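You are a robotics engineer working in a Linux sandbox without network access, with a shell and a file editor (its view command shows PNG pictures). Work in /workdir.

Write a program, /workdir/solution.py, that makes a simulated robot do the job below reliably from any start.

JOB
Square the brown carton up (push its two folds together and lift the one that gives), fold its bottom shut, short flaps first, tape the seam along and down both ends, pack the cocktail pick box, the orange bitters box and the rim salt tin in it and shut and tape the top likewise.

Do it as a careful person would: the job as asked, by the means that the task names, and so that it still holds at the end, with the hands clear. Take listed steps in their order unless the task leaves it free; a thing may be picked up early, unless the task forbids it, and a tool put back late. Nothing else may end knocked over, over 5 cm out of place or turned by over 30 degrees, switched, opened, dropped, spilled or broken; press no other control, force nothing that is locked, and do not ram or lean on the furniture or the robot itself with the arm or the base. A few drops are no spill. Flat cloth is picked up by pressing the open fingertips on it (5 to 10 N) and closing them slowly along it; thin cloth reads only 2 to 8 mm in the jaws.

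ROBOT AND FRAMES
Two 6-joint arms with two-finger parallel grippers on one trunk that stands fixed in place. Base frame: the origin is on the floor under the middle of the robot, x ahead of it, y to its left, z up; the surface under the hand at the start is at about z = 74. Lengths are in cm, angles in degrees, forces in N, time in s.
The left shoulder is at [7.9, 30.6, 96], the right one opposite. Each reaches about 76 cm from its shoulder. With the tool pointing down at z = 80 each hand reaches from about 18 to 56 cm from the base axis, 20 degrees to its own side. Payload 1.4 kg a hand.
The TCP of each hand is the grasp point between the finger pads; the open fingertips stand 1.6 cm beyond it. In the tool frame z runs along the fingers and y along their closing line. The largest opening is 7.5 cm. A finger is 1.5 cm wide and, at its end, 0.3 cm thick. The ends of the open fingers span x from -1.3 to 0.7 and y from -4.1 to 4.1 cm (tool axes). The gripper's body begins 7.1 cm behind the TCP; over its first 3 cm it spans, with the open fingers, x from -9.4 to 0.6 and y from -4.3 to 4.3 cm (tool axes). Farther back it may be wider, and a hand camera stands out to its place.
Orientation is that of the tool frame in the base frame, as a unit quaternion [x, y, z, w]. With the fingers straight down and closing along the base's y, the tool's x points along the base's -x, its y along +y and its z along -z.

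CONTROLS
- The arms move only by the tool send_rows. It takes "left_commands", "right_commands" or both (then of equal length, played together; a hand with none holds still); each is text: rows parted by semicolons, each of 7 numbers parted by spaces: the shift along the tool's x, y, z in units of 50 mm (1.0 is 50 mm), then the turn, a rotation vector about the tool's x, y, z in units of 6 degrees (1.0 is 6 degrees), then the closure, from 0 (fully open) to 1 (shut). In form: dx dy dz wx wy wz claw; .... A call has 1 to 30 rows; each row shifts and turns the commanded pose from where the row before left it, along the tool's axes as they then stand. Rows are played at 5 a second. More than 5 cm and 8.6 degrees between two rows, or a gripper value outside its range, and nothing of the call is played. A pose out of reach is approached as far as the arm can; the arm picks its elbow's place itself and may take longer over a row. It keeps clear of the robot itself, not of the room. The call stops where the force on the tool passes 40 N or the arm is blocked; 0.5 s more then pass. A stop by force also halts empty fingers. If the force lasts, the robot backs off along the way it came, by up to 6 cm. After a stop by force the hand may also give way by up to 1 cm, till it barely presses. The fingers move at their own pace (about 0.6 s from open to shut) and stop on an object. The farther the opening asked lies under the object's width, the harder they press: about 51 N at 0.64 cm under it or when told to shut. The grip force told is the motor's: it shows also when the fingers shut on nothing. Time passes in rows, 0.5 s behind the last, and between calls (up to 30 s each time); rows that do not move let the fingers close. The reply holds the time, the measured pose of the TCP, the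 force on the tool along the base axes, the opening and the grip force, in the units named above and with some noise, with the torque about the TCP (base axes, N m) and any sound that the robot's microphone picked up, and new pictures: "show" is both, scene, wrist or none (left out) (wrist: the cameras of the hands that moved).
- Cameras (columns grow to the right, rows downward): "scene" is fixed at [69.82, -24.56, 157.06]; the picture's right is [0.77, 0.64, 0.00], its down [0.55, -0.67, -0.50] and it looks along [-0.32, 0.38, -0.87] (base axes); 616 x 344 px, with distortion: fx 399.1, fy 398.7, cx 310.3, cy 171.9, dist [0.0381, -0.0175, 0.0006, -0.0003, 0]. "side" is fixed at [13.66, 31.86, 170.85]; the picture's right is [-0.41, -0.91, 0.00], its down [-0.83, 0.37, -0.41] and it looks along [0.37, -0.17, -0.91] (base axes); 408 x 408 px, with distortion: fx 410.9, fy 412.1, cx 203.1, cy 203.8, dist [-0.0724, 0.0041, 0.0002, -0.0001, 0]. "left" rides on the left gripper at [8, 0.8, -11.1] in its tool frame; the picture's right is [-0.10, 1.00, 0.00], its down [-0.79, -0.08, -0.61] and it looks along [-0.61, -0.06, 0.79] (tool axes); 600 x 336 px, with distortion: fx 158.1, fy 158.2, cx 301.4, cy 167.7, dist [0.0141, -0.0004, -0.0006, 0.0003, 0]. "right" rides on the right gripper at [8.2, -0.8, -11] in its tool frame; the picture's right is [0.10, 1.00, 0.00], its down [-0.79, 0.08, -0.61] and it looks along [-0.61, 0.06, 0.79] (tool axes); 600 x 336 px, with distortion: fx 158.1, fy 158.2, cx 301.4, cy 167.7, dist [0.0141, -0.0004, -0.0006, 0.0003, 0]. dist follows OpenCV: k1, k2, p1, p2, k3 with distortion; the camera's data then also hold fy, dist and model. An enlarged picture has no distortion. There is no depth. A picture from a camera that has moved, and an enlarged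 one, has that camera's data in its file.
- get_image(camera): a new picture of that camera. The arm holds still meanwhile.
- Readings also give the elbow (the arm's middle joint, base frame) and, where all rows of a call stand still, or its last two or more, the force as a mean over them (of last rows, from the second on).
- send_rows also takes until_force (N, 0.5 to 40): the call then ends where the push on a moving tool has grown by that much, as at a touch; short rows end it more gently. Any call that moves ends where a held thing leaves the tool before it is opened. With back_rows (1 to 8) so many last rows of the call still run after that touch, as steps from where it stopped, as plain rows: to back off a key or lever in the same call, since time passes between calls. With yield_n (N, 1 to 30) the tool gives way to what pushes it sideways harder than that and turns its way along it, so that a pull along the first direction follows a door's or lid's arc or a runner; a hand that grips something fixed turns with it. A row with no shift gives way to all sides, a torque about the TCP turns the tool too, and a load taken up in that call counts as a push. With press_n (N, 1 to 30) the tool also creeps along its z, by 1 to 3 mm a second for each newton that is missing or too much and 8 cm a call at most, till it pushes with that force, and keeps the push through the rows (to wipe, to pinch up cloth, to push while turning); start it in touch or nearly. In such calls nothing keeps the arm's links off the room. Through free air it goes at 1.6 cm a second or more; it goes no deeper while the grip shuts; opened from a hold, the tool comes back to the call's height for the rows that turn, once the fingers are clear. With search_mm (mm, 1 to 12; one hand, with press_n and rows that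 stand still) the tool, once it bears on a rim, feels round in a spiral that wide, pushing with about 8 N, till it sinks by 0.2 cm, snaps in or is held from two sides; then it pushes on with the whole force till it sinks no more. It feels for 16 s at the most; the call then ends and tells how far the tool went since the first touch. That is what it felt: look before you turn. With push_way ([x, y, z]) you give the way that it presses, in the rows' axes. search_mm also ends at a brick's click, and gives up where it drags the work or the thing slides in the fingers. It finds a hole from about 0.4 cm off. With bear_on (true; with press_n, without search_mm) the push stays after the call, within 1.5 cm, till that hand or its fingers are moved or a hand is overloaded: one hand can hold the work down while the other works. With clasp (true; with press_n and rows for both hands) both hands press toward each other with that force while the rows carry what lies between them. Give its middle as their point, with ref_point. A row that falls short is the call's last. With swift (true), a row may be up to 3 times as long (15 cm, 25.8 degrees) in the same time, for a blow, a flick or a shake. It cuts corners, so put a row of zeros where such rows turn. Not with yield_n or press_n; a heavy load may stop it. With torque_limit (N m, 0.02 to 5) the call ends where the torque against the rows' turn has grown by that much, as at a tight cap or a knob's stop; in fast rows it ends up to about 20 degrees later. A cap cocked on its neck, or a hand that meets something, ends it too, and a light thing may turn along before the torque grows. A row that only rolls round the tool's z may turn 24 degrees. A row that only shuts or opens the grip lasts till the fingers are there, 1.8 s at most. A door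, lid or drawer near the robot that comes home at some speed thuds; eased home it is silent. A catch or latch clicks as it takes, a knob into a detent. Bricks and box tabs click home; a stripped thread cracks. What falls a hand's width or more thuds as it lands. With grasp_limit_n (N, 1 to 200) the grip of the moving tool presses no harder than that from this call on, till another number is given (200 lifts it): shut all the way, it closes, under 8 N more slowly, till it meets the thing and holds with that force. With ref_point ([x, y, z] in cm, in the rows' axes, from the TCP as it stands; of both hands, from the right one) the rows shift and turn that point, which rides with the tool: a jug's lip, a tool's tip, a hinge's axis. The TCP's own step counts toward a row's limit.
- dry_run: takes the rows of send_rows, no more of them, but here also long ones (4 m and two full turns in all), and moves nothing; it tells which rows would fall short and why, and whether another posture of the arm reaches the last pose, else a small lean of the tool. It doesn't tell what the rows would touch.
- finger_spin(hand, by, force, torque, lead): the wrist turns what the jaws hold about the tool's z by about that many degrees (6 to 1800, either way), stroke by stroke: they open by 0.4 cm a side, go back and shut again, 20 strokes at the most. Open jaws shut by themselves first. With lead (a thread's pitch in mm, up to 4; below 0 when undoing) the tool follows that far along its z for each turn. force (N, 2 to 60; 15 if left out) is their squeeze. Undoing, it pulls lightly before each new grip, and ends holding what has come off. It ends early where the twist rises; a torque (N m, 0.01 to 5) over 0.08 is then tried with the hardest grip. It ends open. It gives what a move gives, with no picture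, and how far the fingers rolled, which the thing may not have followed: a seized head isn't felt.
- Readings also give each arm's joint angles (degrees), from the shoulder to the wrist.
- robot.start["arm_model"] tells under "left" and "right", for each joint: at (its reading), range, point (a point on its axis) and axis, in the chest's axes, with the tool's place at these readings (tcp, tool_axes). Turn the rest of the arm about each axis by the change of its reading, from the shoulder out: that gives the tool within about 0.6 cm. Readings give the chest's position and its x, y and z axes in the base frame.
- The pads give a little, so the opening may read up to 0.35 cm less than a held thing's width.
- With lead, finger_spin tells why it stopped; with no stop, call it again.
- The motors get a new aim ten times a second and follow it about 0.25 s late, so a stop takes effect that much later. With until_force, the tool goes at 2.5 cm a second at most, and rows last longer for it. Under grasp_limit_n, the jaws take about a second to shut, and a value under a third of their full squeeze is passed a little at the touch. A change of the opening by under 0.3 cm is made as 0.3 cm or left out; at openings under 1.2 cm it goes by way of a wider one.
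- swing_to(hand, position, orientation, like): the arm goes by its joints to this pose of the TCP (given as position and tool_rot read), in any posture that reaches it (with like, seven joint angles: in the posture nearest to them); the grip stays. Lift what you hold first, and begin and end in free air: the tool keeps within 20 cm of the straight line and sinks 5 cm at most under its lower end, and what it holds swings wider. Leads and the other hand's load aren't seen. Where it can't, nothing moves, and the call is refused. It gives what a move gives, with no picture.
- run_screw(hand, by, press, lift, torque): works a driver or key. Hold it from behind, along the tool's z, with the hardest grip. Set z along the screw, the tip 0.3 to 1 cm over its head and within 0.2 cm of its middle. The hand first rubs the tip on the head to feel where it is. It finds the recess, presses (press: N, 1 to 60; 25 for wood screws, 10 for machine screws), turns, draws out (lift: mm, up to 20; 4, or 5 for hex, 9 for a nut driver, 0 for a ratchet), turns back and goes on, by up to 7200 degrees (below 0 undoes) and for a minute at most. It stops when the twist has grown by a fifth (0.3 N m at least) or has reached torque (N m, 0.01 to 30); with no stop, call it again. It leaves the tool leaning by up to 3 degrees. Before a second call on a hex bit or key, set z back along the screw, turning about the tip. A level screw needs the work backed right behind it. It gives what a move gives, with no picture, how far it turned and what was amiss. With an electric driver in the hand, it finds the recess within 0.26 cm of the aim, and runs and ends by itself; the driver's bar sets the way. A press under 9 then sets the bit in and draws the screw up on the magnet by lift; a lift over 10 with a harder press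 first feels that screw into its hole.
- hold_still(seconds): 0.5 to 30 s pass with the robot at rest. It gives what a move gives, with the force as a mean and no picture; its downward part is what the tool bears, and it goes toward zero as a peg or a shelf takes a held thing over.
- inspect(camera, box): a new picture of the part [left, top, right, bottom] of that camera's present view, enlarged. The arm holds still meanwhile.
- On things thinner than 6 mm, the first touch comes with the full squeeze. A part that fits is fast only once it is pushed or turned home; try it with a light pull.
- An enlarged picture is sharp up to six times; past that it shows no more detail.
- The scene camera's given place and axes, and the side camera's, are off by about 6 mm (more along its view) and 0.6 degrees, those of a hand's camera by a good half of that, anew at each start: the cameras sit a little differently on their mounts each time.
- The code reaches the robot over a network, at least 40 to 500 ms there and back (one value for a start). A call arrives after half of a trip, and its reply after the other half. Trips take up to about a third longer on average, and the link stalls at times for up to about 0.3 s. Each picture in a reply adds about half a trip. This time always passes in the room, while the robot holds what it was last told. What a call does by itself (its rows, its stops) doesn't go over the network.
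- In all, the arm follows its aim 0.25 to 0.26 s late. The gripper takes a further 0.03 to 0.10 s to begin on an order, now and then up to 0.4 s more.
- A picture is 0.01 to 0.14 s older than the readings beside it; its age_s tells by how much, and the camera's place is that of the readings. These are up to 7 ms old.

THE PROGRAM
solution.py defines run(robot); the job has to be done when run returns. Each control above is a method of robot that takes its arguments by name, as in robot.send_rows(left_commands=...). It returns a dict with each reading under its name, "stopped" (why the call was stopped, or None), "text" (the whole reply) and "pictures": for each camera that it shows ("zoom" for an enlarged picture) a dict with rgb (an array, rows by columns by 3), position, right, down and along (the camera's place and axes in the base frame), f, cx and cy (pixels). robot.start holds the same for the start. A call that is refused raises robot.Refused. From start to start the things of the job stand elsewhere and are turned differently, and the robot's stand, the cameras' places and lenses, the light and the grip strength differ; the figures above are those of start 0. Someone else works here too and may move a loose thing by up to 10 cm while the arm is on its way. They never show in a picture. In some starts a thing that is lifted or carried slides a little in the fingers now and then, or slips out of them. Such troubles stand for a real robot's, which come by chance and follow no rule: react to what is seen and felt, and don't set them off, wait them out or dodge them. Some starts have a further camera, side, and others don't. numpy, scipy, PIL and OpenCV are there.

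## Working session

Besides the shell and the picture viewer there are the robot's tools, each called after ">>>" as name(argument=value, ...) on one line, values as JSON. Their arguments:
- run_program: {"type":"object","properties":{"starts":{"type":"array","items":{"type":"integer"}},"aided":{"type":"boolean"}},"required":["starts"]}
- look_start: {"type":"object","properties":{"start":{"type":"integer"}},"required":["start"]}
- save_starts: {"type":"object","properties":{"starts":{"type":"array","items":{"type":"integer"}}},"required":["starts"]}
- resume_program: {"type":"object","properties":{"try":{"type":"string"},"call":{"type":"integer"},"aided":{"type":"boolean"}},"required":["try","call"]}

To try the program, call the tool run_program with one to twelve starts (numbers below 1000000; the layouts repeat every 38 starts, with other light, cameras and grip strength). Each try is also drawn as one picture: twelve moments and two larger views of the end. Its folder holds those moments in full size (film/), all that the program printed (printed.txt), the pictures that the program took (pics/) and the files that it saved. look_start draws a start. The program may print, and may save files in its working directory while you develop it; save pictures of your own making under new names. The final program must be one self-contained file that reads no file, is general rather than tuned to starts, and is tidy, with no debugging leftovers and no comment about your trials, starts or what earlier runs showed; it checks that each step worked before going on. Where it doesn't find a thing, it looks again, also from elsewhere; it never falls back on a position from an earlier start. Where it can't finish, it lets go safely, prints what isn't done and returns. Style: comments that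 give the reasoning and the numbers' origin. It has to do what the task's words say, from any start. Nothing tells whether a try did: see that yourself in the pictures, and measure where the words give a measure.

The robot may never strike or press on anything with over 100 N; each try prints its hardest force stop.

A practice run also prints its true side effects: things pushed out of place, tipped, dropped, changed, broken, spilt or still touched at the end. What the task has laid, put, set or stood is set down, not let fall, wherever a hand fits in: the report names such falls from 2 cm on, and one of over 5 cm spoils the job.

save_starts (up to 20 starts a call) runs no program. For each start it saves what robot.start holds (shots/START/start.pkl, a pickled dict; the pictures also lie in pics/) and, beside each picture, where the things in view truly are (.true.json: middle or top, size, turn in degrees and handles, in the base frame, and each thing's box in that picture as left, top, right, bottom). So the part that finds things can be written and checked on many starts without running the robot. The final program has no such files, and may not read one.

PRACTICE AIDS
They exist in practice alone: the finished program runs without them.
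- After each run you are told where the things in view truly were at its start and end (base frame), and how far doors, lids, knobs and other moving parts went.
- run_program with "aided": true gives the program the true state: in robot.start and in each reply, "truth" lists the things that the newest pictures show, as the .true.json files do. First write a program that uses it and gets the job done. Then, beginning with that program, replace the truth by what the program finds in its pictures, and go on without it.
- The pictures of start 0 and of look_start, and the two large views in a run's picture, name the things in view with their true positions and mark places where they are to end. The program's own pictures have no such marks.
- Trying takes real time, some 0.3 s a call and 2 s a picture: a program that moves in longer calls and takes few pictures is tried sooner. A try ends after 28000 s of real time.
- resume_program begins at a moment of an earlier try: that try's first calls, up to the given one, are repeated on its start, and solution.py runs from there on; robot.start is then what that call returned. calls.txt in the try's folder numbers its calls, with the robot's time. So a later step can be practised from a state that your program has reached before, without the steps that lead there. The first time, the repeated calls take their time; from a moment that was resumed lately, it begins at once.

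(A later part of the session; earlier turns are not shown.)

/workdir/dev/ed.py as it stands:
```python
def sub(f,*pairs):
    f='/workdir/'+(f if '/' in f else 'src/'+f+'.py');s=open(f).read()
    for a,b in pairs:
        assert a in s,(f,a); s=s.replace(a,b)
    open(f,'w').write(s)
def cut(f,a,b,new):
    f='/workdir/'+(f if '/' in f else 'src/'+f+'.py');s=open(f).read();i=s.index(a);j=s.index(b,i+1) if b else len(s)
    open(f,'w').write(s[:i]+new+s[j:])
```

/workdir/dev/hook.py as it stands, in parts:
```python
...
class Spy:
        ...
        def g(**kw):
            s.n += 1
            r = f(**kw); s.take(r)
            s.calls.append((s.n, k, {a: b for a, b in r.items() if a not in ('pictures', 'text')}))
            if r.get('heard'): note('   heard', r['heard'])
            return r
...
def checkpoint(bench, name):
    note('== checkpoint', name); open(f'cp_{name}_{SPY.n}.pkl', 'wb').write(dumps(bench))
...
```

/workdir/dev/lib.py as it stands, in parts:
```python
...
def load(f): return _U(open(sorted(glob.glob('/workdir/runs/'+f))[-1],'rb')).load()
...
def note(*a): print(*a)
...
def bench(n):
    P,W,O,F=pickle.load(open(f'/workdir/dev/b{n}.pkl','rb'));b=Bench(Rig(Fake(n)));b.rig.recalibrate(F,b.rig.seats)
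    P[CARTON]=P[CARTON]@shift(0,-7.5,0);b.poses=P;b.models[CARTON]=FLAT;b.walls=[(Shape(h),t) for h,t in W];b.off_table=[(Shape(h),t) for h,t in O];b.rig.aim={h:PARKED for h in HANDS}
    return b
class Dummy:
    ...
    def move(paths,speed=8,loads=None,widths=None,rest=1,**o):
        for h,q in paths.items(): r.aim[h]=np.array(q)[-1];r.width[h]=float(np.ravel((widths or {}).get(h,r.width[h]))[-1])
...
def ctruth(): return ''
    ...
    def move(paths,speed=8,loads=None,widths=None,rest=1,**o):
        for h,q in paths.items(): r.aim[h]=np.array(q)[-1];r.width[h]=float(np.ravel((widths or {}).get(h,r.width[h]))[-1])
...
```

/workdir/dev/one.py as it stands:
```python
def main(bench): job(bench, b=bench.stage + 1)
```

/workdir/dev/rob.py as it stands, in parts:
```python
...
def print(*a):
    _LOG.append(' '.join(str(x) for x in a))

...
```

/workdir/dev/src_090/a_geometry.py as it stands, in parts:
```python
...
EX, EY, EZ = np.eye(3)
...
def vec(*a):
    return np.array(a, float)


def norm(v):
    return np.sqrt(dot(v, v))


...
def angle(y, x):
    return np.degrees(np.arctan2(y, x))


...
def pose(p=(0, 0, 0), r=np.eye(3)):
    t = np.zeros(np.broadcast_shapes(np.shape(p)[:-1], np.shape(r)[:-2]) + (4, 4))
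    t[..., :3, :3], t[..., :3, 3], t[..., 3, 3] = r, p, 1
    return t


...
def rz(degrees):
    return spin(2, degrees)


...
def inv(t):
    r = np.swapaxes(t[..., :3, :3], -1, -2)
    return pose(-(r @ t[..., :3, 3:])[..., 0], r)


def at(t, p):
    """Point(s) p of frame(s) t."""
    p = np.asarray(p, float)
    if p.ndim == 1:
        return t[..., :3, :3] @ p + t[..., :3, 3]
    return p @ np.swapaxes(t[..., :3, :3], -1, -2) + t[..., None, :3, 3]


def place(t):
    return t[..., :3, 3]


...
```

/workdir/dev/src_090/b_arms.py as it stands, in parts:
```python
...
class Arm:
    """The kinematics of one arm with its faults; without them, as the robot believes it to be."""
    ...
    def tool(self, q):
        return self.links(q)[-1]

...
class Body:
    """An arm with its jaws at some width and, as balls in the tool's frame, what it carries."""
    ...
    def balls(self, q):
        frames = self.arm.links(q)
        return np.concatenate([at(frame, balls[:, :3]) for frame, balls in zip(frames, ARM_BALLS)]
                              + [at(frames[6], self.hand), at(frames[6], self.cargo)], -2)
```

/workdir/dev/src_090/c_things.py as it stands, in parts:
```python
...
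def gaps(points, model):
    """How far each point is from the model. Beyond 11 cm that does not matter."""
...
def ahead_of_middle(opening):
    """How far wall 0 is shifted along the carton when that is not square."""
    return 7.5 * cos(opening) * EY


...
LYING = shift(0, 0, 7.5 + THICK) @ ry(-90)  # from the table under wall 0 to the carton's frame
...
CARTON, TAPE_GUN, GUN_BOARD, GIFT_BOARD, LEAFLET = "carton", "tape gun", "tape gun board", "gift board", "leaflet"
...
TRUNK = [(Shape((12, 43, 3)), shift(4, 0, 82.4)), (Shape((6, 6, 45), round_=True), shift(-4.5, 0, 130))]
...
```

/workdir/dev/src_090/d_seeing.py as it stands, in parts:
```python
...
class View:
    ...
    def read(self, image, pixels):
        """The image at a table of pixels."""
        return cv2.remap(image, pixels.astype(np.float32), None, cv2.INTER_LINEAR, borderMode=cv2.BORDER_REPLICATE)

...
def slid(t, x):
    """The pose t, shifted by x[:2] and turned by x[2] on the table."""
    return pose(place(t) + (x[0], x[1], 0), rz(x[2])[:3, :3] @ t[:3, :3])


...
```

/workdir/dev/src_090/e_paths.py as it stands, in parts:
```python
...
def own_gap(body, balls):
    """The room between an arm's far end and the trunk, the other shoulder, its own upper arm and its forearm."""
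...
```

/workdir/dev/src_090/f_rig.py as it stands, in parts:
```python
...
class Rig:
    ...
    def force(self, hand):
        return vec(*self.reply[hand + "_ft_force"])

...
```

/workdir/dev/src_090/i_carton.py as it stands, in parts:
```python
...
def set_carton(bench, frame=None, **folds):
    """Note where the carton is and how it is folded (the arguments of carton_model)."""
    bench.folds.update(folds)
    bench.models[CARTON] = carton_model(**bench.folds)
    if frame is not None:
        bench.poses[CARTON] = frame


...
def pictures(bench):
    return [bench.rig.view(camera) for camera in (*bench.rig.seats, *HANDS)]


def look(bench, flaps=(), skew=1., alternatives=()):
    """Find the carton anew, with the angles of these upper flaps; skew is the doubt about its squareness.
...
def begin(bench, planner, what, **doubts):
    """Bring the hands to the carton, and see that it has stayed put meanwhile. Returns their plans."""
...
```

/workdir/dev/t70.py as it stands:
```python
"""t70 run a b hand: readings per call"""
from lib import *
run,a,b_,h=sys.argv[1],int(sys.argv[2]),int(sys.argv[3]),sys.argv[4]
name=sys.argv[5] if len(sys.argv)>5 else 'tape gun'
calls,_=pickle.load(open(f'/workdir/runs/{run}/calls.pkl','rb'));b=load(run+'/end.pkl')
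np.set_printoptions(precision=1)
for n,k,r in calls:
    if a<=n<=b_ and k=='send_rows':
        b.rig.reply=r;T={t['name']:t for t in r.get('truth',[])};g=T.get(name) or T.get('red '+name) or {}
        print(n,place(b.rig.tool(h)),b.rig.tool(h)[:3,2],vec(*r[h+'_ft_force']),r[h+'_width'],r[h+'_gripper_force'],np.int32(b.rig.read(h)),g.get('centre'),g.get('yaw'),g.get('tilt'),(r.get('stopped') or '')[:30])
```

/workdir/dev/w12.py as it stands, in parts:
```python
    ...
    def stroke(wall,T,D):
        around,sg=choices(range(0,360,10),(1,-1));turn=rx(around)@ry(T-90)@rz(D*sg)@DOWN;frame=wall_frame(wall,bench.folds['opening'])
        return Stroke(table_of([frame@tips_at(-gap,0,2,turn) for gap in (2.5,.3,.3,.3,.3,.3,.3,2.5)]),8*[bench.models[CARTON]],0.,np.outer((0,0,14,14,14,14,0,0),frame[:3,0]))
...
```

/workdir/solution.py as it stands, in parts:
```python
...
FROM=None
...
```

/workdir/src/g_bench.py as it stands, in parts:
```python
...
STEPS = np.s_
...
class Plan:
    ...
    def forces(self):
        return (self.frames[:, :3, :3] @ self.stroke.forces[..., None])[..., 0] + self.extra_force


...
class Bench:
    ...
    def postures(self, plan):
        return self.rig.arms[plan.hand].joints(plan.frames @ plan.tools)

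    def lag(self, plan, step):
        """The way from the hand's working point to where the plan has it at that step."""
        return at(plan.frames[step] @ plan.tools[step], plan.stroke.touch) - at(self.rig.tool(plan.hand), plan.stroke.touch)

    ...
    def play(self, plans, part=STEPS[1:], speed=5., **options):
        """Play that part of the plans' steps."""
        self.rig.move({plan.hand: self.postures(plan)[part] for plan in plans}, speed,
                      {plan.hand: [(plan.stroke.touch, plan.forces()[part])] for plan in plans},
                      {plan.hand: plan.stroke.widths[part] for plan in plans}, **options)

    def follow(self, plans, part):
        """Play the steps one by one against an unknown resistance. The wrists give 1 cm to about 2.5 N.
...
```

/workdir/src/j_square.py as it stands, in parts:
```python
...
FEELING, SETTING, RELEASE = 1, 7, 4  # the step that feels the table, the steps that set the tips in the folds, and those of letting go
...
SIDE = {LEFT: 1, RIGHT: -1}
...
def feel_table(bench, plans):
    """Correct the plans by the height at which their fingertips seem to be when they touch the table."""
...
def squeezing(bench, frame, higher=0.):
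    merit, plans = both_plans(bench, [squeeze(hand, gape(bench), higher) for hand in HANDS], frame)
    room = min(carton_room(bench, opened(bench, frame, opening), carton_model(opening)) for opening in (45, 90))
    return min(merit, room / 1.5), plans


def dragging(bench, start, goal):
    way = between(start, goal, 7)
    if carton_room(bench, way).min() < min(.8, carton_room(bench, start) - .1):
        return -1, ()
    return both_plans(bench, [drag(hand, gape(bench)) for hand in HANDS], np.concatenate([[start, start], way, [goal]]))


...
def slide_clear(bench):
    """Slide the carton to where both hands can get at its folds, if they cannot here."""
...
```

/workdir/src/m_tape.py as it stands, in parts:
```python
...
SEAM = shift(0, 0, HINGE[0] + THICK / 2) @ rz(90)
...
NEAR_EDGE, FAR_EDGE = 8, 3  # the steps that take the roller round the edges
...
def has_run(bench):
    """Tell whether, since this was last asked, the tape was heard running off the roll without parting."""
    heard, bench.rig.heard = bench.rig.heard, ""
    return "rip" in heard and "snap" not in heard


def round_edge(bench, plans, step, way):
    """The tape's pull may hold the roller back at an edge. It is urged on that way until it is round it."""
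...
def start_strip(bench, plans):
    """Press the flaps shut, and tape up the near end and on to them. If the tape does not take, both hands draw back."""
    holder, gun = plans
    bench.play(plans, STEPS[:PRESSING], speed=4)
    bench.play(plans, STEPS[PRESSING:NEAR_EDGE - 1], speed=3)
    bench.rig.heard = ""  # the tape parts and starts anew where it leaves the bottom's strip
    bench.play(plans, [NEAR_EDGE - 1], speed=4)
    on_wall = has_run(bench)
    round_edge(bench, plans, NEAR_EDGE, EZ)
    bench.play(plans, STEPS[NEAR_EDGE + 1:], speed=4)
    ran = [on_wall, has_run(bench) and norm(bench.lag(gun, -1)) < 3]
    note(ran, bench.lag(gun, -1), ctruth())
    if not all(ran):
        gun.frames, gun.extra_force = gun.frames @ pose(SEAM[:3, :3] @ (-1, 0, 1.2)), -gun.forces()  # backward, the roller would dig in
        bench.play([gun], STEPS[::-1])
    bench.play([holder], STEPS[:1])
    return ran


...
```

```bash
cd /workdir/dev; cat > e_tmp.py <<'EOF'
from ed import *
sub('m_tape',('''    round_edge(bench, plans, NEAR_EDGE, EZ)
    bench.play(plans, STEPS[NEAR_EDGE + 1:], speed=4)
    ran = [on_wall, has_run(bench) and norm(bench.lag(gun, -1)) < 3]
''','''    for urge in (0, 2, 3.5):  # as it is pressed down, the roller may drop back off the edge
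        round_edge(bench, plans, NEAR_EDGE, EZ)
        gun.extra_force = urge * (gun.frames[0] @ SEAM)[:3, 0]
        bench.play(plans, STEPS[NEAR_EDGE + 1:], speed=4)
        note('on top', urge, bench.lag(gun, -1))
        if bench.lag(gun, -1)[2] < 1.5:
            break
    ran = [on_wall, has_run(bench) and norm(bench.lag(gun, -1)) < 3 + urge / 2]
'''))
EOF
python3 e_tmp.py; ./B one.py 092_start228 s3; ./A 092_start263 60 260 150 | head -60
```

```text
/workdir/runs/092_start228/cp_s3_220.pkl
66 cocktail pick box 0.82
66 rim salt tin 0.68
66 orange bitters box 0.77
66 tape gun 0.61
66 == s1 square the carton up 128s cpu 13
66 slide -1.7902476 0.20 [22.1 -23.9 81.8] False
66 nudge 1.00
79 board [4.2 1.6 0.] 
79 slide -1.7902476 0.71 [22.1 -23.9 81.8] [30.5 -26. 81.8] 36.80000000000001
79 slide it 0.66
99 look [9.5 -0.5] [-1. -0.7] 2.50 0.4 |C y None t None W 2 b 0 0 0 0 t 0 0 0 0
99 slide -0.0019308726 0.78358203 [29.5 -26.6 81.8] [30.5 -26.3 81.8] 1.1999999999999886
99 slide it 1.00
119 look [8.2 7.8] [-0.8 -0.3] 2.46 0.3 |C 30.2 -19.4 74.2 y -96.0 t 0 W 2 b 0 0 0 0 t 0 0 0 0
119 slide -0.16792488 0.92204237 [29.5 -26.7 81.8] [35. -27. 81.8] -20.0
119 slide it 1.00
139 look [9.1 1.6] [-0.1 0.1] 2.52 0.3 |C 38.2 -20.5 74.2 y -119.0 t 0 W 2 b 0 0 0 0 t 0 0 0 0
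139 square it up 0.74
154 felt left -0.05 [-3.1 2.9 5.2]
154 felt right -0.10 [-3.7 -3.0 12.9]
160 opened 35 0.29 [2.5 -0.8 0.5 -0.4 -0.8 5.1 -4.1] |C 36.7 -21.7 75.3 y -122.0 t 5 W 2 b -1 - 1 -1 t 0 - 0 0
166 look [4.1 -0.5 -0.5 -0.5 0.9 2.5 -0.5 3.5 8.2 3.9 4. 8.1 1.2 -0.5 -0.5 -0.5 -0.5 1.1 0.7 -0.5 -0.5 -0.5 -0.5 -0.5 -0.5 1.1 2.1 -0.5 3.2 3.6 3.1 3.
166 slide -0.78064984 1 [31.5 -30.2 81.8] [34.5 -27. 81.8] 6.0
166 slide it 1.00
185 look [7.6 7.] [-0.2 -0.9] 3.32 0.5 |C 37.5 -21.3 74.2 y -116.0 t 0 W 2 b -1 1 1 -1 t 0 0 0 -1
185 square it up 1.00
199 felt left -0.06 [-2.3 7.2 8.6]
199 felt right -0.06 [-0.5 0.9 7.1]
205 opened 35 0.37 [0.1 -0.7 0. 0.3 0. 0.1 -10.4] |C 37.0 -21.9 74.2 y -116.0 t 0 W 2 b -1 1 1 -1 t 0 - 0 -1
211 look [6.8 1.4 1. 2. 1.5 2.5 2.2 6.4] [-0.3 -0.5] 3.06 0.3 |C 37.1 -21.8 74.2 y -116.0 t 0 W 2 b -1 1 1 -1 t 0 - 0 -1
211 square it up 0.68476486
224 felt left -0.03 [-3.8 6.8 8.1]
224 felt right -0.08 [-2.4 -1.4 11.8]
230 opened 35 0.40 [0.2 -2.1 0.4 -3.7 1.1 1.1 -5.1] |C 35.8 -23.9 74.2 y -120.0 t 0 W 4 b -1 - 1 0 t 0 0 0 -1
236 look [7.8 1.1 1.5 -0.5 1.5 2.2 2.3 7.3] [-1.9 -1.9] 3.23 0.3 |C 35.6 -24.0 74.2 y -120.0 t 0 W 2 b -1 - 1 0 t 0 - 0 -1
236 slide -0.78064984 0.81455487 [32. -30.5 81.8] [35.4 -32.2 81.8] -15.399999999999977
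236 slide it 1.00
256 look [8.4 7.8] [-0.1 -0.8] 3.13 0.4 |C 40.5 -27.8 74.2 y -136.0 t 0 W 2 b 0 - 0 0 t 0 0 0 -1
256 square it up 0.843249
```

>>> resume_program(try="092_start228", call=220, aided=true)

```text
start 228: the program ran to its end; ended at 649 s after 102 calls; force stops 0; side effects: none; picture: runs/093_start228/film.png
truly, at the start (base frame, cm): cocktail pick box middle [41.1, 44.8, 76.0], turned -141.0 degrees; brown carton inside top [37.0, 13.5, 81.8], turned -105.0 degrees; orange bitters box middle [46.7, 37.8, 76.9], turned -141.0 degrees; rim salt tin middle [35.3, 52.0, 76.8], turned -141.0 degrees; brown carton back bottom flap middle [28.8, 0.1, 75.1], turned to 0.0 degrees (shut 90.0, open 0.0); brown carton right bottom flap middle [28.4, -2.9, 74.4], turned to -0.0 degrees (shut 90.0, open 0.0); brown carton back wall middle [37.4, -2.2, 75.1], turned to 178.0 degrees (shut 90.0, open 0.0); brown carton front bottom flap middle [32.7, 14.6, 74.2], turned to 0.0 degrees (shut 90.0, open 0.0); brown carton right wall middle [36.6, -5.1, 74.4], turned to 2.0 degrees (shut 90.0, open 0.0); brown carton left bottom flap middle [33.9, 17.4, 74.8], turned to 0.0 degrees (shut 90.0, open 0.0); brown carton left wall middle [42.1, 15.2, 74.8], turned to 2.0 degrees (shut 90.0, open 0.0); brown carton back top flap middle [46.0, -4.5, 75.1], turned to 0.0 degrees (shut 90.0, open 0.0); brown carton right top flap middle [44.8, -7.3, 74.4], turned to -0.0 degrees (shut 90.0, open 0.0); brown carton front top flap middle [49.9, 10.0, 74.2], turned to 0.0 degrees (shut 90.0, open 0.0); brown carton left top flap middle [50.3, 13.0, 74.8], turned to 0.0 degrees (shut 90.0, open 0.0); gift board middle [40.8, 45.2, 74.4], turned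 -141.0 degrees
truly, at the end (base frame, cm): brown carton middle [42.8, 16.7, 86.6], turned 168.0 degrees; cocktail pick box middle [41.1, 44.8, 76.0], turned -141.0 degrees; brown carton inside top [41.2, 9.2, 91.1], turned 168.0 degrees; orange bitters box middle [46.7, 37.8, 76.9], turned -141.0 degrees; rim salt tin middle [35.3, 52.0, 76.8], turned -141.0 degrees; brown carton right bottom flap middle [34.8, 10.8, 91.2], turned to 91.8 degrees (shut 90.0, open 0.0); brown carton right wall middle [31.0, 11.4, 86.6], turned to 92.2 degrees (shut 90.0, open 0.0); brown carton front bottom flap middle [42.0, 13.0, 91.7], turned to 90.4 degrees (shut 90.0, open 0.0); brown carton back bottom flap middle [40.9, 5.3, 91.7], turned to 90.3 degrees (shut 90.0, open 0.0); brown carton left bottom flap middle [48.1, 7.5, 91.2], turned to 92.3 degrees (shut 90.0, open 0.0); brown carton back wall middle [40.1, 1.6, 86.6], turned to 87.8 degrees (shut 90.0, open 0.0); brown carton right top flap middle [31.0, 11.5, 78.2], turned to 0.0 degrees (shut 90.0, open 0.0); brown carton front top flap middle [42.8, 16.8, 77.8], turned to -0.8 degrees (shut 90.0, open 0.0); brown carton left wall middle [51.9, 6.9, 86.6], turned to 92.2 degrees (shut 90.0, open 0.0); brown carton back top flap middle [40.1, 1.7, 77.8], turned to 1.6 degrees (shut 90.0, open 0.0); brown carton left top flap middle [51.9, 6.9, 78.2], turned to -0.0 degrees (shut 90.0, open 0.0)
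truly, parts that move: brown carton back bottom flap turns from 90 (shut) to 0 (open) degrees: 0 at the start, 0 to 90.4 on the way, 90.3 at the end; brown carton right bottom flap turns from 90 (shut) to 0 (open) degrees: -0 at the start, -0 to 152.5 on the way, 91.8 at the end; brown carton back wall turns from 90 (shut) to 0 (open) degrees: 178 at the start, 45 to 178 on the way, 87.8 at the end; brown carton front bottom flap turns from 90 (shut) to 0 (open) degrees: 0 at the start, 0 to 90.4 on the way, 90.4 at the end; brown carton right wall turns from 90 (shut) to 0 (open) degrees: 2 at the start, 2 to 135 on the way, 92.2 at the end; brown carton left bottom flap turns from 90 (shut) to 0 (open) degrees: 0 at the start, 0 to 153.7 on the way, 92.3 at the end; brown carton left wall turns from 90 (shut) to 0 (open) degrees: 2 at the start, 2 to 135 on the way, 92.2 at the end; brown carton back top flap turns from 90 (shut) to 0 (open) degrees: 0 at the start, 0 to 5.6 on the way, 1.6 at the end
```

```bash
cd /workdir/dev; ./A 093_start228 255 385 130; python3 t70.py 092_start263 193 201 right "brown carton" | cut -c1-200; python3 t70.py 092_start263 198 201 left "brown carton" | cut -c1-200; cat V; ./V 092_start263 201-205 26
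```

```text
256 look [8.1 2.8] [0.5 0.1] 92.37 1.1 |C 43.6 16.8 86.6 y 169.0 t 90 W 92 b 92 92 53 53 t 0 0 0 2
256 take tape gun 1.00 right
263 locate tape gun 0.76 1 0.8
267 tape it 0.99
276 hub 7.60
280 edge 0 [4.1 0.3 -0.8]
281 on top 0 [-4.7 1. 2.6]
282 edge 0 [4.2 0.3 -1.2]
283 on top 2 [1.7 0.1 0.3]
283 [True np.True_] [1.7 0.1 0.3] |C 42.8 16.9 86.6 y 168.0 t 90 W 92 b 92 92 90 90 t 0 - - 2
293 edge 0 [-1. -0.7 -2.4]
294 edge 1 [-0.7 -1. -2.3]
295 edge 2 [-0.5 -1.2 -2.3]
296 edge 3 [1.4 -1.5 -0.1]
297 True [0.4 -0.2 0.8] |C 42.7 16.4 86.6 y 168.0 t 90 W 92 b 92 92 90 90 t 0 - - 5
298 heard rip snap
314 look [7.3 6.] [-1. -0.1] 91.64 1.2 |C 42.8 16.7 86.6 y 168.0 t 90 W 92 b 92 92 90 90 t 0 0 -1 2
314 tape ratio 1.75 scene side left right
314 tape ratio 1.85 scene side left right
317 tape ratio 1.50 right
317 tape ratio 2.16 left
317 DONE 356s
193 [ 25.2 -46.3  76.2] [ 0.2  0.2 -1. ] [0.  1.6 1.3] 0.0 40.3 [-56  30 126  30  15  29] [37.5, -21.3, 74.2] -116.0 0 
194 [ 25.2 -46.3  76. ] [ 0.2  0.2 -1. ] [0.1 1.5 0.9] 0.0 39.8 [-56  30 126  29  15  29] [37.5, -21.3, 74.2] -116.0 0 
195 [ 25.2 -46.4  75.8] [ 0.2  0.2 -1. ] [0.1 1.9 0.7] 0.0 40.5 [-56  31 126  29  15  29] [37.5, -21.3, 74.2] -116.0 0 
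196 [ 25.2 -46.4  75.7] [ 0.2  0.2 -1. ] [ 2.  -0.6  3.1] 0.0 39.9 [-57  31 126  28  15  29] [37.5, -21.3, 74.2] -116.0 0 
197 [ 25.3 -46.3  75.6] [ 0.2  0.3 -1. ] [-1.4  0.   7. ] 0.0 39.9 [-57  31 126  29  15  29] [37.5, -21.3, 74.2] -116.0 0 
198 [ 25.3 -46.3  75.6] [ 0.2  0.3 -1. ] [-1.3 -0.2  7.8] 0.0 40.0 [-56  31 126  29  15  29] [37.5, -21.3, 74.2] -116.0 0 
199 [ 25.3 -46.3  75.6] [ 0.2  0.3 -1. ] [-0.5  0.9  7.1] 0.0 40.4 [-56  31 126  29  15  29] [37.5, -21.3, 74.2] -116.0 0 
200 [ 27.  -41.4  84.5] [ 0.2  0.4 -0.9] [ 0.2  0.3 -2.1] 0.0 40.3 [-50  15 126  46  21  35] [37.0, -21.9, 74.2] -116.0 0 
201 [ 27.3 -41.3  86. ] [ 0.2  0.3 -0.9] [ 1.5 -3.8 -0.3] 0.0 40.2 [-49  12 125  49  20  37] [37.0, -21.9, 74.2] -116.0 0 
198 [43.1 -9.4 75.4] [ 0.2 -0.8 -0.6] [-0.5  3.9  6.1] 0.0 37.4 [-36  55  95 -17 -33 -21] [37.5, -21.3, 74.2] -116.0 0 
199 [43.1 -9.5 75.3] [ 0.2 -0.8 -0.6] [-2.3  7.2  8.6] 0.0 38.0 [-36  55  95 -18 -33 -21] [37.5, -21.3, 74.2] -116.0 0 
200 [ 41.1 -12.6  77.6] [ 0.1 -0.8 -0.5] [-2.8  0.   1.5] 0.0 37.8 [-38  54  94 -20 -37 -24] [37.0, -21.9, 74.2] -116.0 0 
201 [ 41.5 -12.1  77.2] [ 0.1 -0.8 -0.5] [ 1.4 -1.4  0.2] 0.0 37.2 [-38  54  94 -19 -36 -24] [37.0, -21.9, 74.2] -116.0 0 
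#!/usr/bin/env python3
"""V run from to [half]: crops round the carton of the views taken in those calls"""
import sys;sys.path.insert(0,'/workdir/dev')
from lib import *
V=load(sys.argv[1]+'/views.pkl');R=[tuple(map(int,a.split('-'))) for a in sys.argv[2].split(',')];V=[v for v in V if any(r[0]<=v.call<=r[-1] for r in R)];ims=[];P=place(load(sys.argv[1]+'/'+min(glob.glob('/workdir/runs/'+sys.argv[1]+'/cp_*'),key=lambda f:(int(f[:-4].split('_')[-1])-R[0][0])%9999-1e4*('s0' in f)*-1).split('/')[-1]).poses[CARTON])
for v in V:
    v.rgb=cv2.imdecode(v.rgb,1).astype(np.float32);W=[t['centre'] for k,t in v.truth.items() if 'wall' in k or k=='brown carton']
    if W: P=np.mean(W,0)
    if os.environ.get('P'): P=np.array(eval(os.environ['P']))
    fixed=v.camera in('scene','side')
    if not fixed and len(sys.argv)<5: continue
    im=crop(v,P,float(sys.argv[3]),400) if fixed else cv2.resize(np.uint8(v.rgb[:,132:468]),(400,400));cv2.putText(im,'%d %s'%(v.call,v.camera),(3,15),0,.5,(255,255,0),1);ims.append(im)
save('p.png',grid(ims,min(len(ims),4)))
```

View /workdir/view/p.png

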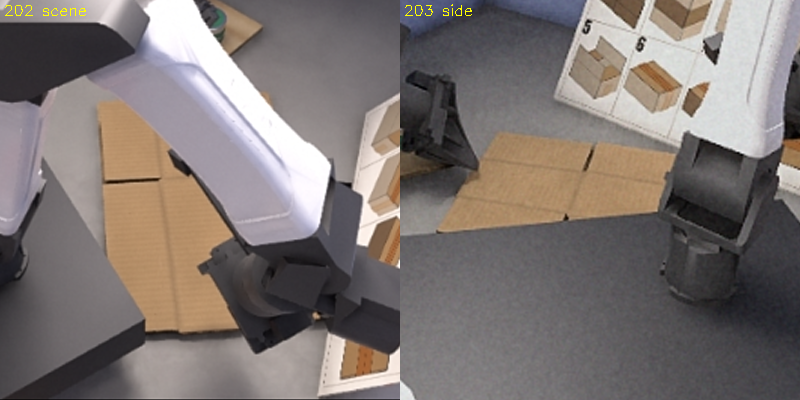

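```bash
cd /workdir/dev; cat > t90.py <<'EOF'
"""squeezes from flat: tool axes in the carton's frame, rise of the tips, outcome"""
from lib import *
rows=[]
for run in sorted(sum((glob.glob('/workdir/runs/'+r+'*/calls.pkl') for r in sys.argv[1:]),[])):
    run=run[14:-10];calls,_=pickle.load(open(f'/workdir/runs/{run}/calls.pkl','rb'));C={n:r for n,k,r in calls}
    L=open(f'/workdir/runs/{run}/log.txt').read().split('\n');k=0
    for i,line in enumerate(L):
        w=line.split()
        if w[1:3]==['felt','right'] and L[i+1].split()[1:3]==['opened','35']:
            n=int(w[0]);k+=1
            T={}
            for m in range(n-14,n+1): T.update({t['name']:t for t in C.get(m,{}).get('truth',[])})
            if 'brown carton' not in T or 'right_position' not in C[n+1]: continue
            yaw=T['brown carton']['yaw'];W=L[i+1].split(' W ')[1].split()[0]
            out=[]
            for h in HANDS:
                R=rz(-yaw)[:3,:3]@Rotation.from_quat(C[n][h+'_tool_rot']).as_matrix()
                s=SIDE[h];z=R[:,2]
                d=rz(-yaw)[:3,:3]@(vec(*C[n+1][h+'_position'])-C[n][h+'_position'])
                out.append('fwd %3d side %3d  d %5.1f %4.1f %4.1f'%(angle(s*z[0],-z[2]),angle(z[1],-z[2]),*d))
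            rows.append((out[0],'%-14s'%(run[:3]+'/'+run[9:]+'#%d'%k),W,'| L',out[0],'| R',out[1]))
for r in sorted(rows): print(*r[1:])
EOF
python3 t90.py 089 092 088 | cut -c1-130
```

```text
092/232#1      41 | L fwd  29 side  14  d   1.8  0.2  0.6 | R fwd  48 side  44  d  -2.4 -0.2  5.4
092/237#2      2 | L fwd  31 side  40  d   4.7 -1.0  2.2 | R fwd  15 side   0  d  -5.0 -0.5  8.1
092/237#7      2 | L fwd  31 side  40  d   5.0 -0.8  2.6 | R fwd  16 side   0  d  -4.8 -0.6  7.7
092/237#9      3 | L fwd  32 side  40  d   4.6 -0.9  2.3 | R fwd  15 side   0  d  -4.9 -0.4  8.1
092/237#10     2 | L fwd  32 side  40  d   4.8 -0.8  2.3 | R fwd  15 side   0  d  -4.9 -0.4  8.2
089/167#1      39 | L fwd  34 side   1  d   1.8  0.2  0.5 | R fwd  46 side  40  d  -2.2 -0.2  5.0
092/263#39     3 | L fwd  34 side  16  d   4.7  0.5  4.5 | R fwd  49 side  47  d  -5.4 -0.9  8.3
092/263#38     4 | L fwd  34 side  29  d   4.1 -0.6  2.4 | R fwd  17 side   2  d  -5.3 -0.6  8.5
092/263#37     2 | L fwd  34 side  29  d   4.5 -0.7  2.8 | R fwd  17 side   3  d  -5.6 -0.5  8.7
092/263#36     3 | L fwd  35 side  29  d   4.2 -0.9  2.5 | R fwd  17 side   3  d  -5.4 -0.5  8.6
092/255#1      41 | L fwd  35 side  34  d   1.7  0.0  0.4 | R fwd  32 side  30  d  -3.0  0.9  4.6
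089/175#1      40 | L fwd  36 side  36  d   1.8 -0.1  0.6 | R fwd  30 side  41  d  -2.8  0.1  5.9
092/228#1      39 | L fwd  37 side  13  d   1.6 -0.2  0.4 | R fwd  27 side  15  d  -2.7  0.6  5.6
089/169#1      41 | L fwd  38 side  13  d   1.6  0.2  0.6 | R fwd  13 side   2  d  -3.1  0.2  7.1
092/263#3      4 | L fwd  38 side  34  d   3.6 -0.1  2.1 | R fwd  17 side   2  d  -5.2 -0.6  8.7
092/263#10     6 | L fwd  38 side  35  d   4.1 -0.3  2.6 | R fwd  17 side   2  d  -5.2 -0.8  8.5
092/263#29     2 | L fwd  38 side  35  d   4.2 -0.8  2.6 | R fwd  17 side   2  d  -5.3 -0.4  8.8
092/263#30     2 | L fwd  38 side  35  d   4.4 -0.9  2.5 | R fwd  17 side   2  d  -5.5 -0.6  8.8
089/166#1      40 | L fwd  38 side  47  d   1.6 -0.2  0.7 | R fwd  31 side  32  d  -2.9 -0.0  6.9
092/257#1      40 | L fwd  39 side   6  d   1.7  0.1  0.4 | R fwd  16 side   4  d  -2.9  0.4  6.5
092/244#1      39 | L fwd  39 side   8  d   1.8 -0.2  0.4 | R fwd  49 side  42  d  -2.7  0.1  7.2
092/240#1      39 | L fwd  39 side  10  d   1.6 -0.2  0.3 | R fwd  46 side  43  d  -3.7  0.0  9.2
092/230#1      40 | L fwd  39 side  11  d   1.6  0.4  0.7 | R fwd  28 side  25  d  -3.5 -0.2  8.2
092/233#1      40 | L fwd  39 side  11  d   1.8 -0.3  0.5 | R fwd  35 side  46  d  -2.5  0.8  5.3
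089/172#1      40 | L fwd  39 side  13  d   1.6 -0.4  0.4 | R fwd  32 side  43  d  -2.8  0.7  5.9
092/263#28     2 | L fwd  39 side  35  d   4.1 -0.9  2.6 | R fwd  17 side   2  d  -5.5 -0.4  8.8
089/165#1      41 | L fwd  40 side   9  d   1.5  0.0  0.6 | R fwd  26 side  27  d  -3.0 -0.0  7.3
089/173#1      39 | L fwd  40 side  11  d   1.7 -0.3  0.4 | R fwd  46 side  40  d  -2.5  0.6  5.4
089/160#1      38 | L fwd  41 side  10  d   1.8  0.4  0.8 | R fwd  16 side   2  d  -4.5 -0.2  9.6
092/237#5      2 | L fwd  41 side  48  d   4.5 -1.0  2.2 | R fwd  15 side   0  d  -5.0 -0.4  8.2
092/229#1      40 | L fwd  42 side  27  d   1.7 -0.1  0.6 | R fwd  47 side  40  d  -2.3  0.0  5.1
089/158#1      40 | L fwd  42 side  27  d   1.8  0.4  0.7 | R fwd  15 side   4  d  -2.9 -0.3  6.6
092/237#6      2 | L fwd  42 side  47  d   4.4 -0.9  2.4 | R fwd  15 side   0  d  -5.0 -0.4  8.1
092/237#8      2 | L fwd  42 side  48  d   4.5 -1.0  2.2 | R fwd  15 side   0  d  -4.8 -0.3  8.1
092/237#13     2 | L fwd  42 side  49  d   5.0 -1.2  2.5 | R fwd  15 side  -1  d  -4.8 -0.6  7.4
092/258#1      39 | L fwd  43 side  28  d   1.6 -0.0  0.4 | R fwd  31 side  42  d  -3.2 -0.1  7.0
092/237#4      2 | L fwd  43 side  48  d   4.4 -1.0  2.2 | R fwd  15 side   0  d  -4.9 -0.5  8.2
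092/237#1      2 | L fwd  43 side  48  d   4.4 -1.1  1.8 | R fwd  15 side   0  d  -4.8 -0.5  8.1
092/237#3      2 | L fwd  43 side  48  d   4.4 -1.2  1.7 | R fwd  15 side   0  d  -4.7 -0.5  7.6
092/237#12     2 | L fwd  43 side  49  d   4.8 -1.2  2.2 | R fwd  15 side   0  d  -4.7 -0.5  7.8
089/170#1      41 | L fwd  45 side  40  d   1.8  0.1  0.5 | R fwd  49 side  45  d  -2.3  0.0  5.5
092/263#5      2 | L fwd  45 side  51  d   1.4  0.7  1.6 | R fwd  17 side   2  d  -3.0 -0.8  7.4
092/263#12     3 | L fwd  45 side  51  d   4.0 -0.9  2.6 | R fwd  17 side   1  d  -5.0 -0.6  8.4
092/263#26     4 | L fwd  45 side  55  d   2.8 -0.1  1.5 | R fwd  16 side   2  d  -3.7 -0.7  6.6
092/237#11     2 | L fwd  46 side  40  d   3.7 -0.6  2.1 | R fwd  15 side  -1  d  -4.8 -0.4  8.7
092/263#1      2 | L fwd  46 side  51  d   1.4  0.6  1.4 | R fwd  16 side   2  d  -2.7 -0.6  7.4
092/263#11     2 | L fwd  46 side  51  d   3.7 -0.7  2.7 | R fwd  16 side   2  d  -5.2 -0.6  9.0
092/263#27     4 | L fwd  46 side  52  d   2.0 -0.0  1.6 | R fwd  16 side   2  d  -3.3 -1.0  6.6
092/263#4      3 | L fwd  46 side  52  d   4.6 -1.0  1.9 | R fwd  16 side   2  d  -5.0 -0.6  8.1
092/263#25     4 | L fwd  47 side  52  d   4.3 -1.2  1.9 | R fwd  16 side   2  d  -4.9 -0.4  8.2
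092/263#14     4 | L fwd  47 side  52  d   5.0 -1.5  1.6 | R fwd  20 side   5  d  -4.6 -0.6  7.4
092/263#17     2 | L fwd  48 side  41  d   1.8  0.3  0.9 | R fwd  17 side   2  d  -2.8 -0.4  7.4
092/263#7      6 | L fwd  49 side  41  d   3.0 -0.5  1.8 | R fwd  17 side   2  d  -5.1 -0.6  9.1
092/263#15     2 | L fwd  49 side  41  d   3.1 -0.6  1.5 | R fwd  16 side   2  d  -5.0 -0.6  9.0
092/263#23     3 | L fwd  49 side  41  d   3.2 -0.3  2.1 | R fwd  17 side   1  d  -5.1 -0.5  9.1
092/263#13     2 | L fwd  49 side  41  d   3.2 -0.4  2.3 | R fwd  17 side   2  d  -5.0 -0.6  8.6
092/263#6      2 | L fwd  49 side  41  d   3.2 -0.4  2.3 | R fwd  17 side   2  d  -5.4 -0.5  9.3
092/263#18     3 | L fwd  49 side  41  d   3.3 -0.3  2.1 | R fwd  16 side   2  d  -5.1 -0.6  9.1
092/263#22     3 | L fwd  49 side  41  d   3.3 -0.6  2.0 | R fwd  17 side   2  d  -5.3 -0.6  9.0
092/263#21     3 | L fwd  49 side  41  d   3.5 -0.7  2.2 | R fwd  17 side   2  d  -5.3 -0.5  9.2
092/263#9      2 | L fwd  49 side  41  d   3.6 -0.6  2.1 | R fwd  17 side   2  d  -5.1 -0.5  8.9
092/263#34     2 | L fwd  49 side  41  d   3.6 -0.7  2.6 | R fwd  17 side   2  d  -5.6 -0.4  8.9
092/263#32     2 | L fwd  49 side  41  d   3.6 -1.1  2.4 | R fwd  17 side   2  d  -5.4 -0.5  9.1
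092/263#33     2 | L fwd  49 side  41  d   3.7 -0.8  2.6 | R fwd  17 side   2  d  -5.5 -0.5  8.9
092/263#35     5 | L fwd  49 side  41  d   3.8 -0.7  2.6 | R fwd  18 side   2  d  -5.5 -0.4  8.9
092/263#31     2 | L fwd  49 side  41  d   3.9 -0.9  2.7 | R fwd  17 side   2  d  -5.5 -0.6  8.5
092/263#19     3 | L fwd  49 side  42  d   3.0 -0.4  1.9 | R fwd  16 side   2  d  -5.3 -0.5  9.7
092/263#20     3 | L fwd  49 side  42  d   3.2 -0.5  1.8 | R fwd  16 side   2  d  -5.0 -0.6  8.3
092/263#16     2 | L fwd  49 side  42  d   3.2 -0.7  1.5 | R fwd  17 side   3  d  -4.9 -0.7  9.1
092/263#8      2 | L fwd  49 side  42  d   3.3 -0.6  1.8 | R fwd  17 side   2  d  -5.3 -0.6  9.4
092/263#24     3 | L fwd  49 side  42  d   3.3 -0.7  1.9 | R fwd  16 side   2  d  -5.3 -0.7  9.1
092/263#2      2 | L fwd  49 side  42  d   3.6 -0.5  2.4 | R fwd  17 side   2  d  -5.4 -0.6  8.8
```

```bash
cd /workdir/dev; cat > x1.py <<'EOF'
def main(bench):
    rig = bench.rig; rig.reply = SPY.start
    if FROM == 's1':
        slide_clear(bench); checkpoint(bench, 'sq')
    plans = begin(bench, lambda frame: squeezing(bench, frame, .15), "square it up", skew=.01)
    feel_table(bench, plans)
    bench.play(plans, STEPS[2:SETTING - 1], speed=4.5)
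    K = bench.poses[CARTON] @ pose(ahead_of_middle(2)) @ inv(LYING)
    def show(*a):
        note(*a, *[(at(inv(K) @ rig.tool(p.hand), p.stroke.touch), rig.force(p.hand) @ K[:3, :3]) for p in plans], ctruth()[:38])
    show('set')
    for a, n in ((SETTING - 1, 6), (SETTING, 4), (SETTING + 1, 2)):
        for s in np.linspace(0, 1, n + 1)[1:]:
            mix = lambda t: t[a - 1] * (1 - s) + t[a] * s
            rig.move({p.hand: [mix(bench.postures(p))] for p in plans}, 4.5, {p.hand: [(p.stroke.touch, mix(p.forces()))] for p in plans})
            show(a, s)
    pictures(bench)
EOF
./B x1.py 092_start263 s1
```

```text
/workdir/runs/092_start263/cp_s1_66.pkl
```

>>> resume_program(try="092_start263", call=66, aided=true)

```text
start 263: the program ran to its end; ended at 292 s after 72 calls; force stops 0; side effects: carton is still touched; carton right is still touched; carton back is still touched; picture: runs/094_start263/film.png
truly, at the start (base frame, cm): cocktail pick box middle [44.6, 3.4, 76.0], turned 16.0 degrees; brown carton inside top [22.5, -15.4, 81.8], turned -125.0 degrees; orange bitters box middle [42.1, 12.1, 76.9], turned 16.0 degrees; rim salt tin middle [47.2, -5.5, 76.8], turned 16.0 degrees; brown carton left bottom flap middle [21.0, -10.6, 74.8], turned to 0.0 degrees (shut 90.0, open 0.0); brown carton left wall middle [27.9, -15.5, 74.8], turned to 2.0 degrees (shut 90.0, open 0.0); brown carton front bottom flap middle [18.9, -12.8, 74.2], turned to 0.0 degrees (shut 90.0, open 0.0); gift board middle [44.8, 3.0, 74.4], turned 16.0 degrees; brown carton left top flap middle [34.8, -20.4, 74.8], turned to 0.0 degrees (shut 90.0, open 0.0); brown carton front top flap middle [33.4, -23.1, 74.2], turned to 0.0 degrees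 (shut 90.0, open 0.0); brown carton back top flap middle [24.8, -35.3, 75.1], turned to 0.0 degrees (shut 90.0, open 0.0); brown carton back wall middle [17.5, -30.2, 75.1], turned to 178.0 degrees (shut 90.0, open 0.0); brown carton right top flap middle [22.7, -37.6, 74.4], turned to -0.0 degrees (shut 90.0, open 0.0); brown carton back bottom flap middle [10.3, -25.1, 75.1], turned to 0.0 degrees (shut 90.0, open 0.0); carton leaflet middle [52.1, -49.1, 87.3], turned -140.0 degrees
truly, at the end (base frame, cm): brown carton middle [30.4, -18.2, 74.2], turned -93.0 degrees; cocktail pick box middle [48.3, 5.1, 76.0], turned 16.0 degrees; brown carton inside top [25.9, -18.0, 81.9], turned -93.0 degrees; orange bitters box middle [46.0, 13.4, 76.9], turned 16.0 degrees; rim salt tin middle [51.0, -4.2, 76.8], turned 16.0 degrees; brown carton left wall middle [30.5, -15.2, 75.0], turned to 2.3 degrees (shut 90.0, open 0.0); brown carton right wall middle [29.4, -36.2, 74.4], turned to 2.3 degrees (shut 90.0, open 0.0); brown carton back wall middle [29.6, -33.1, 75.1], turned to 177.7 degrees (shut 90.0, open 0.0); brown carton left top flap middle [39.0, -15.6, 75.0], turned to 0.0 degrees (shut 90.0, open 0.0); brown carton right bottom flap middle [21.0, -35.7, 74.4], turned to -0.0 degrees (shut 90.0, open 0.0); brown carton right top flap middle [37.9, -36.6, 74.4], turned to -0.0 degrees (shut 90.0, open 0.0); brown carton left bottom flap middle [22.1, -14.7, 74.9], turned to 0.3 degrees (shut 90.0, open 0.0); brown carton front top flap middle [39.3, -18.6, 74.3], turned to 0.0 degrees (shut 90.0, open 0.0); brown carton back bottom flap middle [20.7, -32.7, 75.1], turned to 0.0 degrees (shut 90.0, open 0.0); brown carton back top flap middle [38.5, -33.6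, 75.1], turned to 0.0 degrees (shut 90.0, open 0.0); brown carton front bottom flap middle [21.5, -17.7, 74.2], turned to 0.0 degrees (shut 90.0, open 0.0)
truly, parts that move: brown carton left bottom flap turns from 90 (shut) to 0 (open) degrees: 0 at the start, 0 to 0.4 on the way, 0.3 at the end; brown carton left wall turns from 90 (shut) to 0 (open) degrees: 2 at the start, 2 to 2.3 on the way, 2.3 at the end; brown carton front bottom flap turns from 90 (shut) to 0 (open) degrees: 0 at the start, 0 to 0 on the way, 0 at the end; brown carton left top flap turns from 90 (shut) to 0 (open) degrees: 0 at the start, 0 to 0 on the way, 0 at the end; brown carton front top flap turns from 90 (shut) to 0 (open) degrees: 0 at the start, 0 to 0 on the way, 0 at the end; brown carton back top flap turns from 90 (shut) to 0 (open) degrees: 0 at the start, 0 to 0 on the way, 0 at the end; brown carton back wall turns from 90 (shut) to 0 (open) degrees: 178 at the start, 177.7 to 178 on the way, 177.7 at the end; brown carton right top flap turns from 90 (shut) to 0 (open) degrees: -0 at the start, -0 to -0 on the way, -0 at the end
```

```bash
cd /workdir/dev; ./A 094_start263 60 385 190
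```

```text
66 slide -1.7902476 0.20 [22.1 -23.9 81.8] False
66 nudge 1.00
79 board [3.9 1.2 0.] 0.1
79 slide -1.7902476 0.4684143 [22.1 -23.9 81.8] [30.5 -21. 81.8] 40.0
79 slide it 0.66
99 look [9.1 -0.5] [-1.5 -1.6] 2.48 0.4 |C y None t None W 2 b 0 0 0 0 t 0 0 0 0
99 slide -0.06401253 0.79676944 [29.1 -22.5 81.8] [30.5 -26.5 81.8] 1.0
99 slide it 1.00
119 look [9.7 9.2] [-0.4 0.3] 2.52 0.3 |C 30.4 -18.8 74.2 y -93.0 t 0 W 2 b 0 0 0 0 t 0 0 0 0
119 == checkpoint sq
119 square it up 0.55486935
132 felt left -0.16 [-2.3 8.4 10.2]
132 felt right -0.11 [-3.8 -1.9 8.4]
133 set [0. 11. 0.3] [-0.5 4.3 3.7] [0. -24.7 0.8] [-0.5 -4.4 -0.2] |C 30.4 -18.2 74.2 y -93.0 t 0 W 2 b 0
134 6 0.17 [-0. 10.9 0.4] [2. 7.4 4.6] [0. -24.6 0.8] [0.6 -7.5 1.4] |C 30.4 -18.1 74.2 y -93.0 t 0 W 2 b 0
135 6 0.33 [-0. 10.8 0.4] [-0.9 10.1 3.8] [-0.1 -24.3 0.9] [0.9 -11.8 0.2] |C 30.4 -18.2 74.2 y -93.0 t 0 W 2 b 0
136 6 0.50 [0. 10.7 0.5] [1.4 13.9 0.5] [-0.1 -24.2 0.9] [0.6 -11.5 0.2] |C 30.4 -18.2 74.2 y -93.0 t 0 W 2 b 0
137 6 0.67 [-0. 10.6 0.6] [-1.1 20. 3.3] [-0.2 -24.1 0.9] [0.3 -21.4 0.3] |C 30.4 -18.2 74.2 y -93.0 t 0 W 2 b 0
138 FAIL drive:807 < move:788 < main:2802 Blocked"row 2 row 2: the arm would meet the robots body; short by 0.4 cm and 1.0 degrees"
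```

```bash
cd /workdir/dev; cat > t91.py <<'EOF'
from lib import *
run=sys.argv[1];calls,_=pickle.load(open(f'/workdir/runs/{run}/calls.pkl','rb'));b=load(run+'/end.pkl')
for n,k,r in calls:
    x={a:v for a,v in r.items() if 'reach' in a}
    if x:
        b.rig.reply=r;print(n,x)
        for h in HANDS:
            q=b.rig.read(h);B=Body(Arm(h));P=B.balls(q);g=gaps(P,TRUNK)-B.radii
            print('  ',h,np.int32(q),[round(float(g[B.part==p].min()),1) for p in range(8)],own_gap(B,P),place(b.rig.tool(h)))
EOF
python3 t91.py 094_start263; python3 t91.py 092_start263 | head -12; python3 -c "
import cv2
im=cv2.imread('/workdir/runs/094_start263/film.png');print(im.shape);cv2.imwrite('/workdir/view/p.png',im[-480:])"
```

```text
138 {'right hand out of reach, approached as far as the arm can': "row 2 (row 2: the arm would meet the robot's body; short by 0.4 cm and 1.0 degrees)"}
   left [-43  41 117 -14 -24 -55] [-0.2, 11.7, 13.1, 16.6, 14.5, 3.8, 13.9, 13.9] 3.4259239196777345 [31.33 -6.86 75.7 ]
   right [-56  38 122  37  52 -70] [-0.2, 11.9, 14.3, 15.4, 9.4, 6.0, 9.0, 10.6] 5.55501708984375 [ 28.77 -43.93  76.07]
455 {'right hand out of reach, approached as far as the arm can': "row 17 (row 17: the arm would meet the robot's body; short by 0.8 cm and 3.0 degrees)"}
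   left [-42  42 115 -12 -24 -54] [-0.2, 11.7, 13.6, 17.2, 15.1, 4.3, 14.4, 14.4] 3.9418655395507813 [31.83 -7.05 75.79]
   right [-56  39 121  37  52 -69] [-0.2, 11.8, 14.4, 15.6, 9.6, 5.9, 9.0, 10.6] 5.453059291839599 [ 28.74 -43.96  75.95]
643 {'right hand out of reach, approached as far as the arm can': "row 17 (row 17: the arm would meet the robot's body; short by 0.5 cm and 1.0 degrees)"}
   left [-42  43 113 -12 -25 -54] [-0.2, 11.5, 14.0, 17.7, 15.7, 5.0, 15.0, 15.1] 4.608249282836914 [32.44 -7.8  75.7 ]
   right [-55  39 119  37  53 -69] [-0.2, 11.8, 15.2, 16.4, 10.5, 6.7, 10.0, 11.7] 6.2667900085449215 [ 29.64 -44.76  76.25]
647 {'right hand out of reach, approached as far as the arm can': 'row 4 (row 4: joint 4 at its end (1 is at the shoulder); short by 0.7 cm and 2.0 degrees)'}
   left [-66 -25 111  62   0  -2] [-0.2, 12.6, 12.8, 11.8, 12.0, 10.6, 14.8, 12.4] 6.9216485023498535 [ 15.05   8.46 104.37]
   right [-56  32  98  87  38 -67] [-0.2, 12.2, 26.2, 21.8, 16.7, 12.3, 9.2, 9.1] 8.748553657531739 [ 24.86 -44.96  89.5 ]
865 {'right hand out of reach, approached as far as the arm can': "row 14 (row 14: the arm would meet the robot's body; short by 0.6 cm and 2.0 degrees)"}
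   left [-41  81  41   9 -47 -31] [-0.2, 8.1, 17.7, 29.8, 29.1, 19.6, 27.0, 26.6] 7.5781145095825195 [ 43.72 -20.69  76.26]
   right [-64  22 142  23  26  44] [-0.2, 12.7, 11.2, 11.2, 3.6, 0.0, 5.1, 2.4] -0.3838819742202758 [ 23.81 -41.92  77.96]
(1000, 1280, 3)
```

View /workdir/view/p.png

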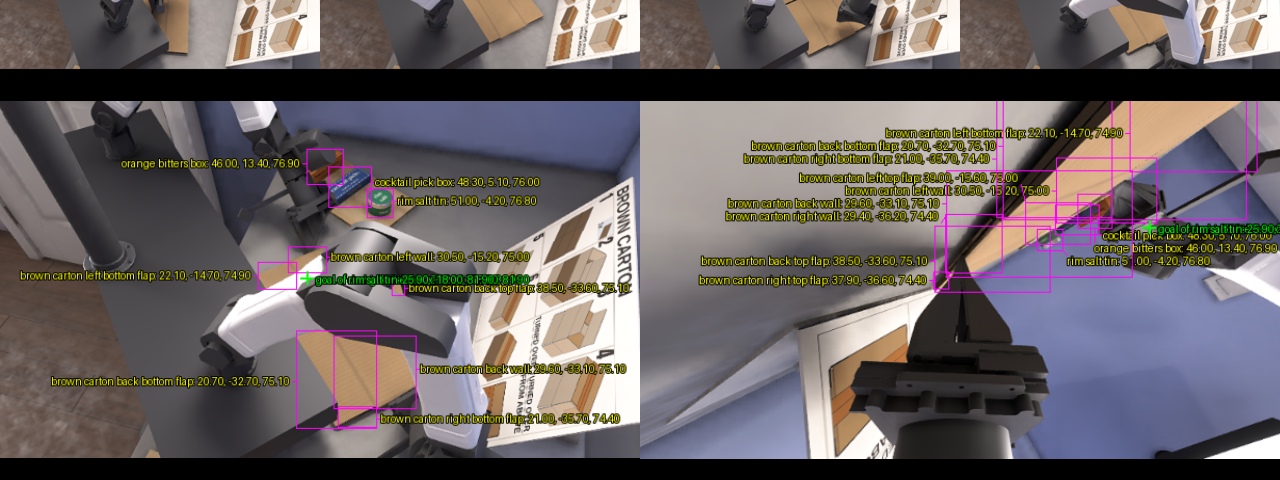

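```bash
cd /workdir/dev; python3 - <<'EOF'
s=open('x1.py').read()
s=s.replace('''    if FROM == 's1':
        slide_clear(bench); checkpoint(bench, 'sq')
''','''    if FROM == 'sq':
        frame = bench.poses[CARTON]; goal = slid(frame, (34.7 - frame[0, 3], -26.8 - frame[1, 3], -23))
        plans = begin(bench, lambda start: dragging(bench, start, goal), "slide it")
        bench.play(plans, STEPS[:2], speed=4); bench.follow(plans, STEPS[2:-1]); bench.play(plans, STEPS[-2:])
        set_carton(bench, plans[0].frames[-1]); look(bench); checkpoint(bench, 'sq2')
''')
open('x1.py','w').write(s)
EOF
./B x1.py 094_start263 sq
```

```text
/workdir/runs/094_start263/cp_sq_119.pkl
```

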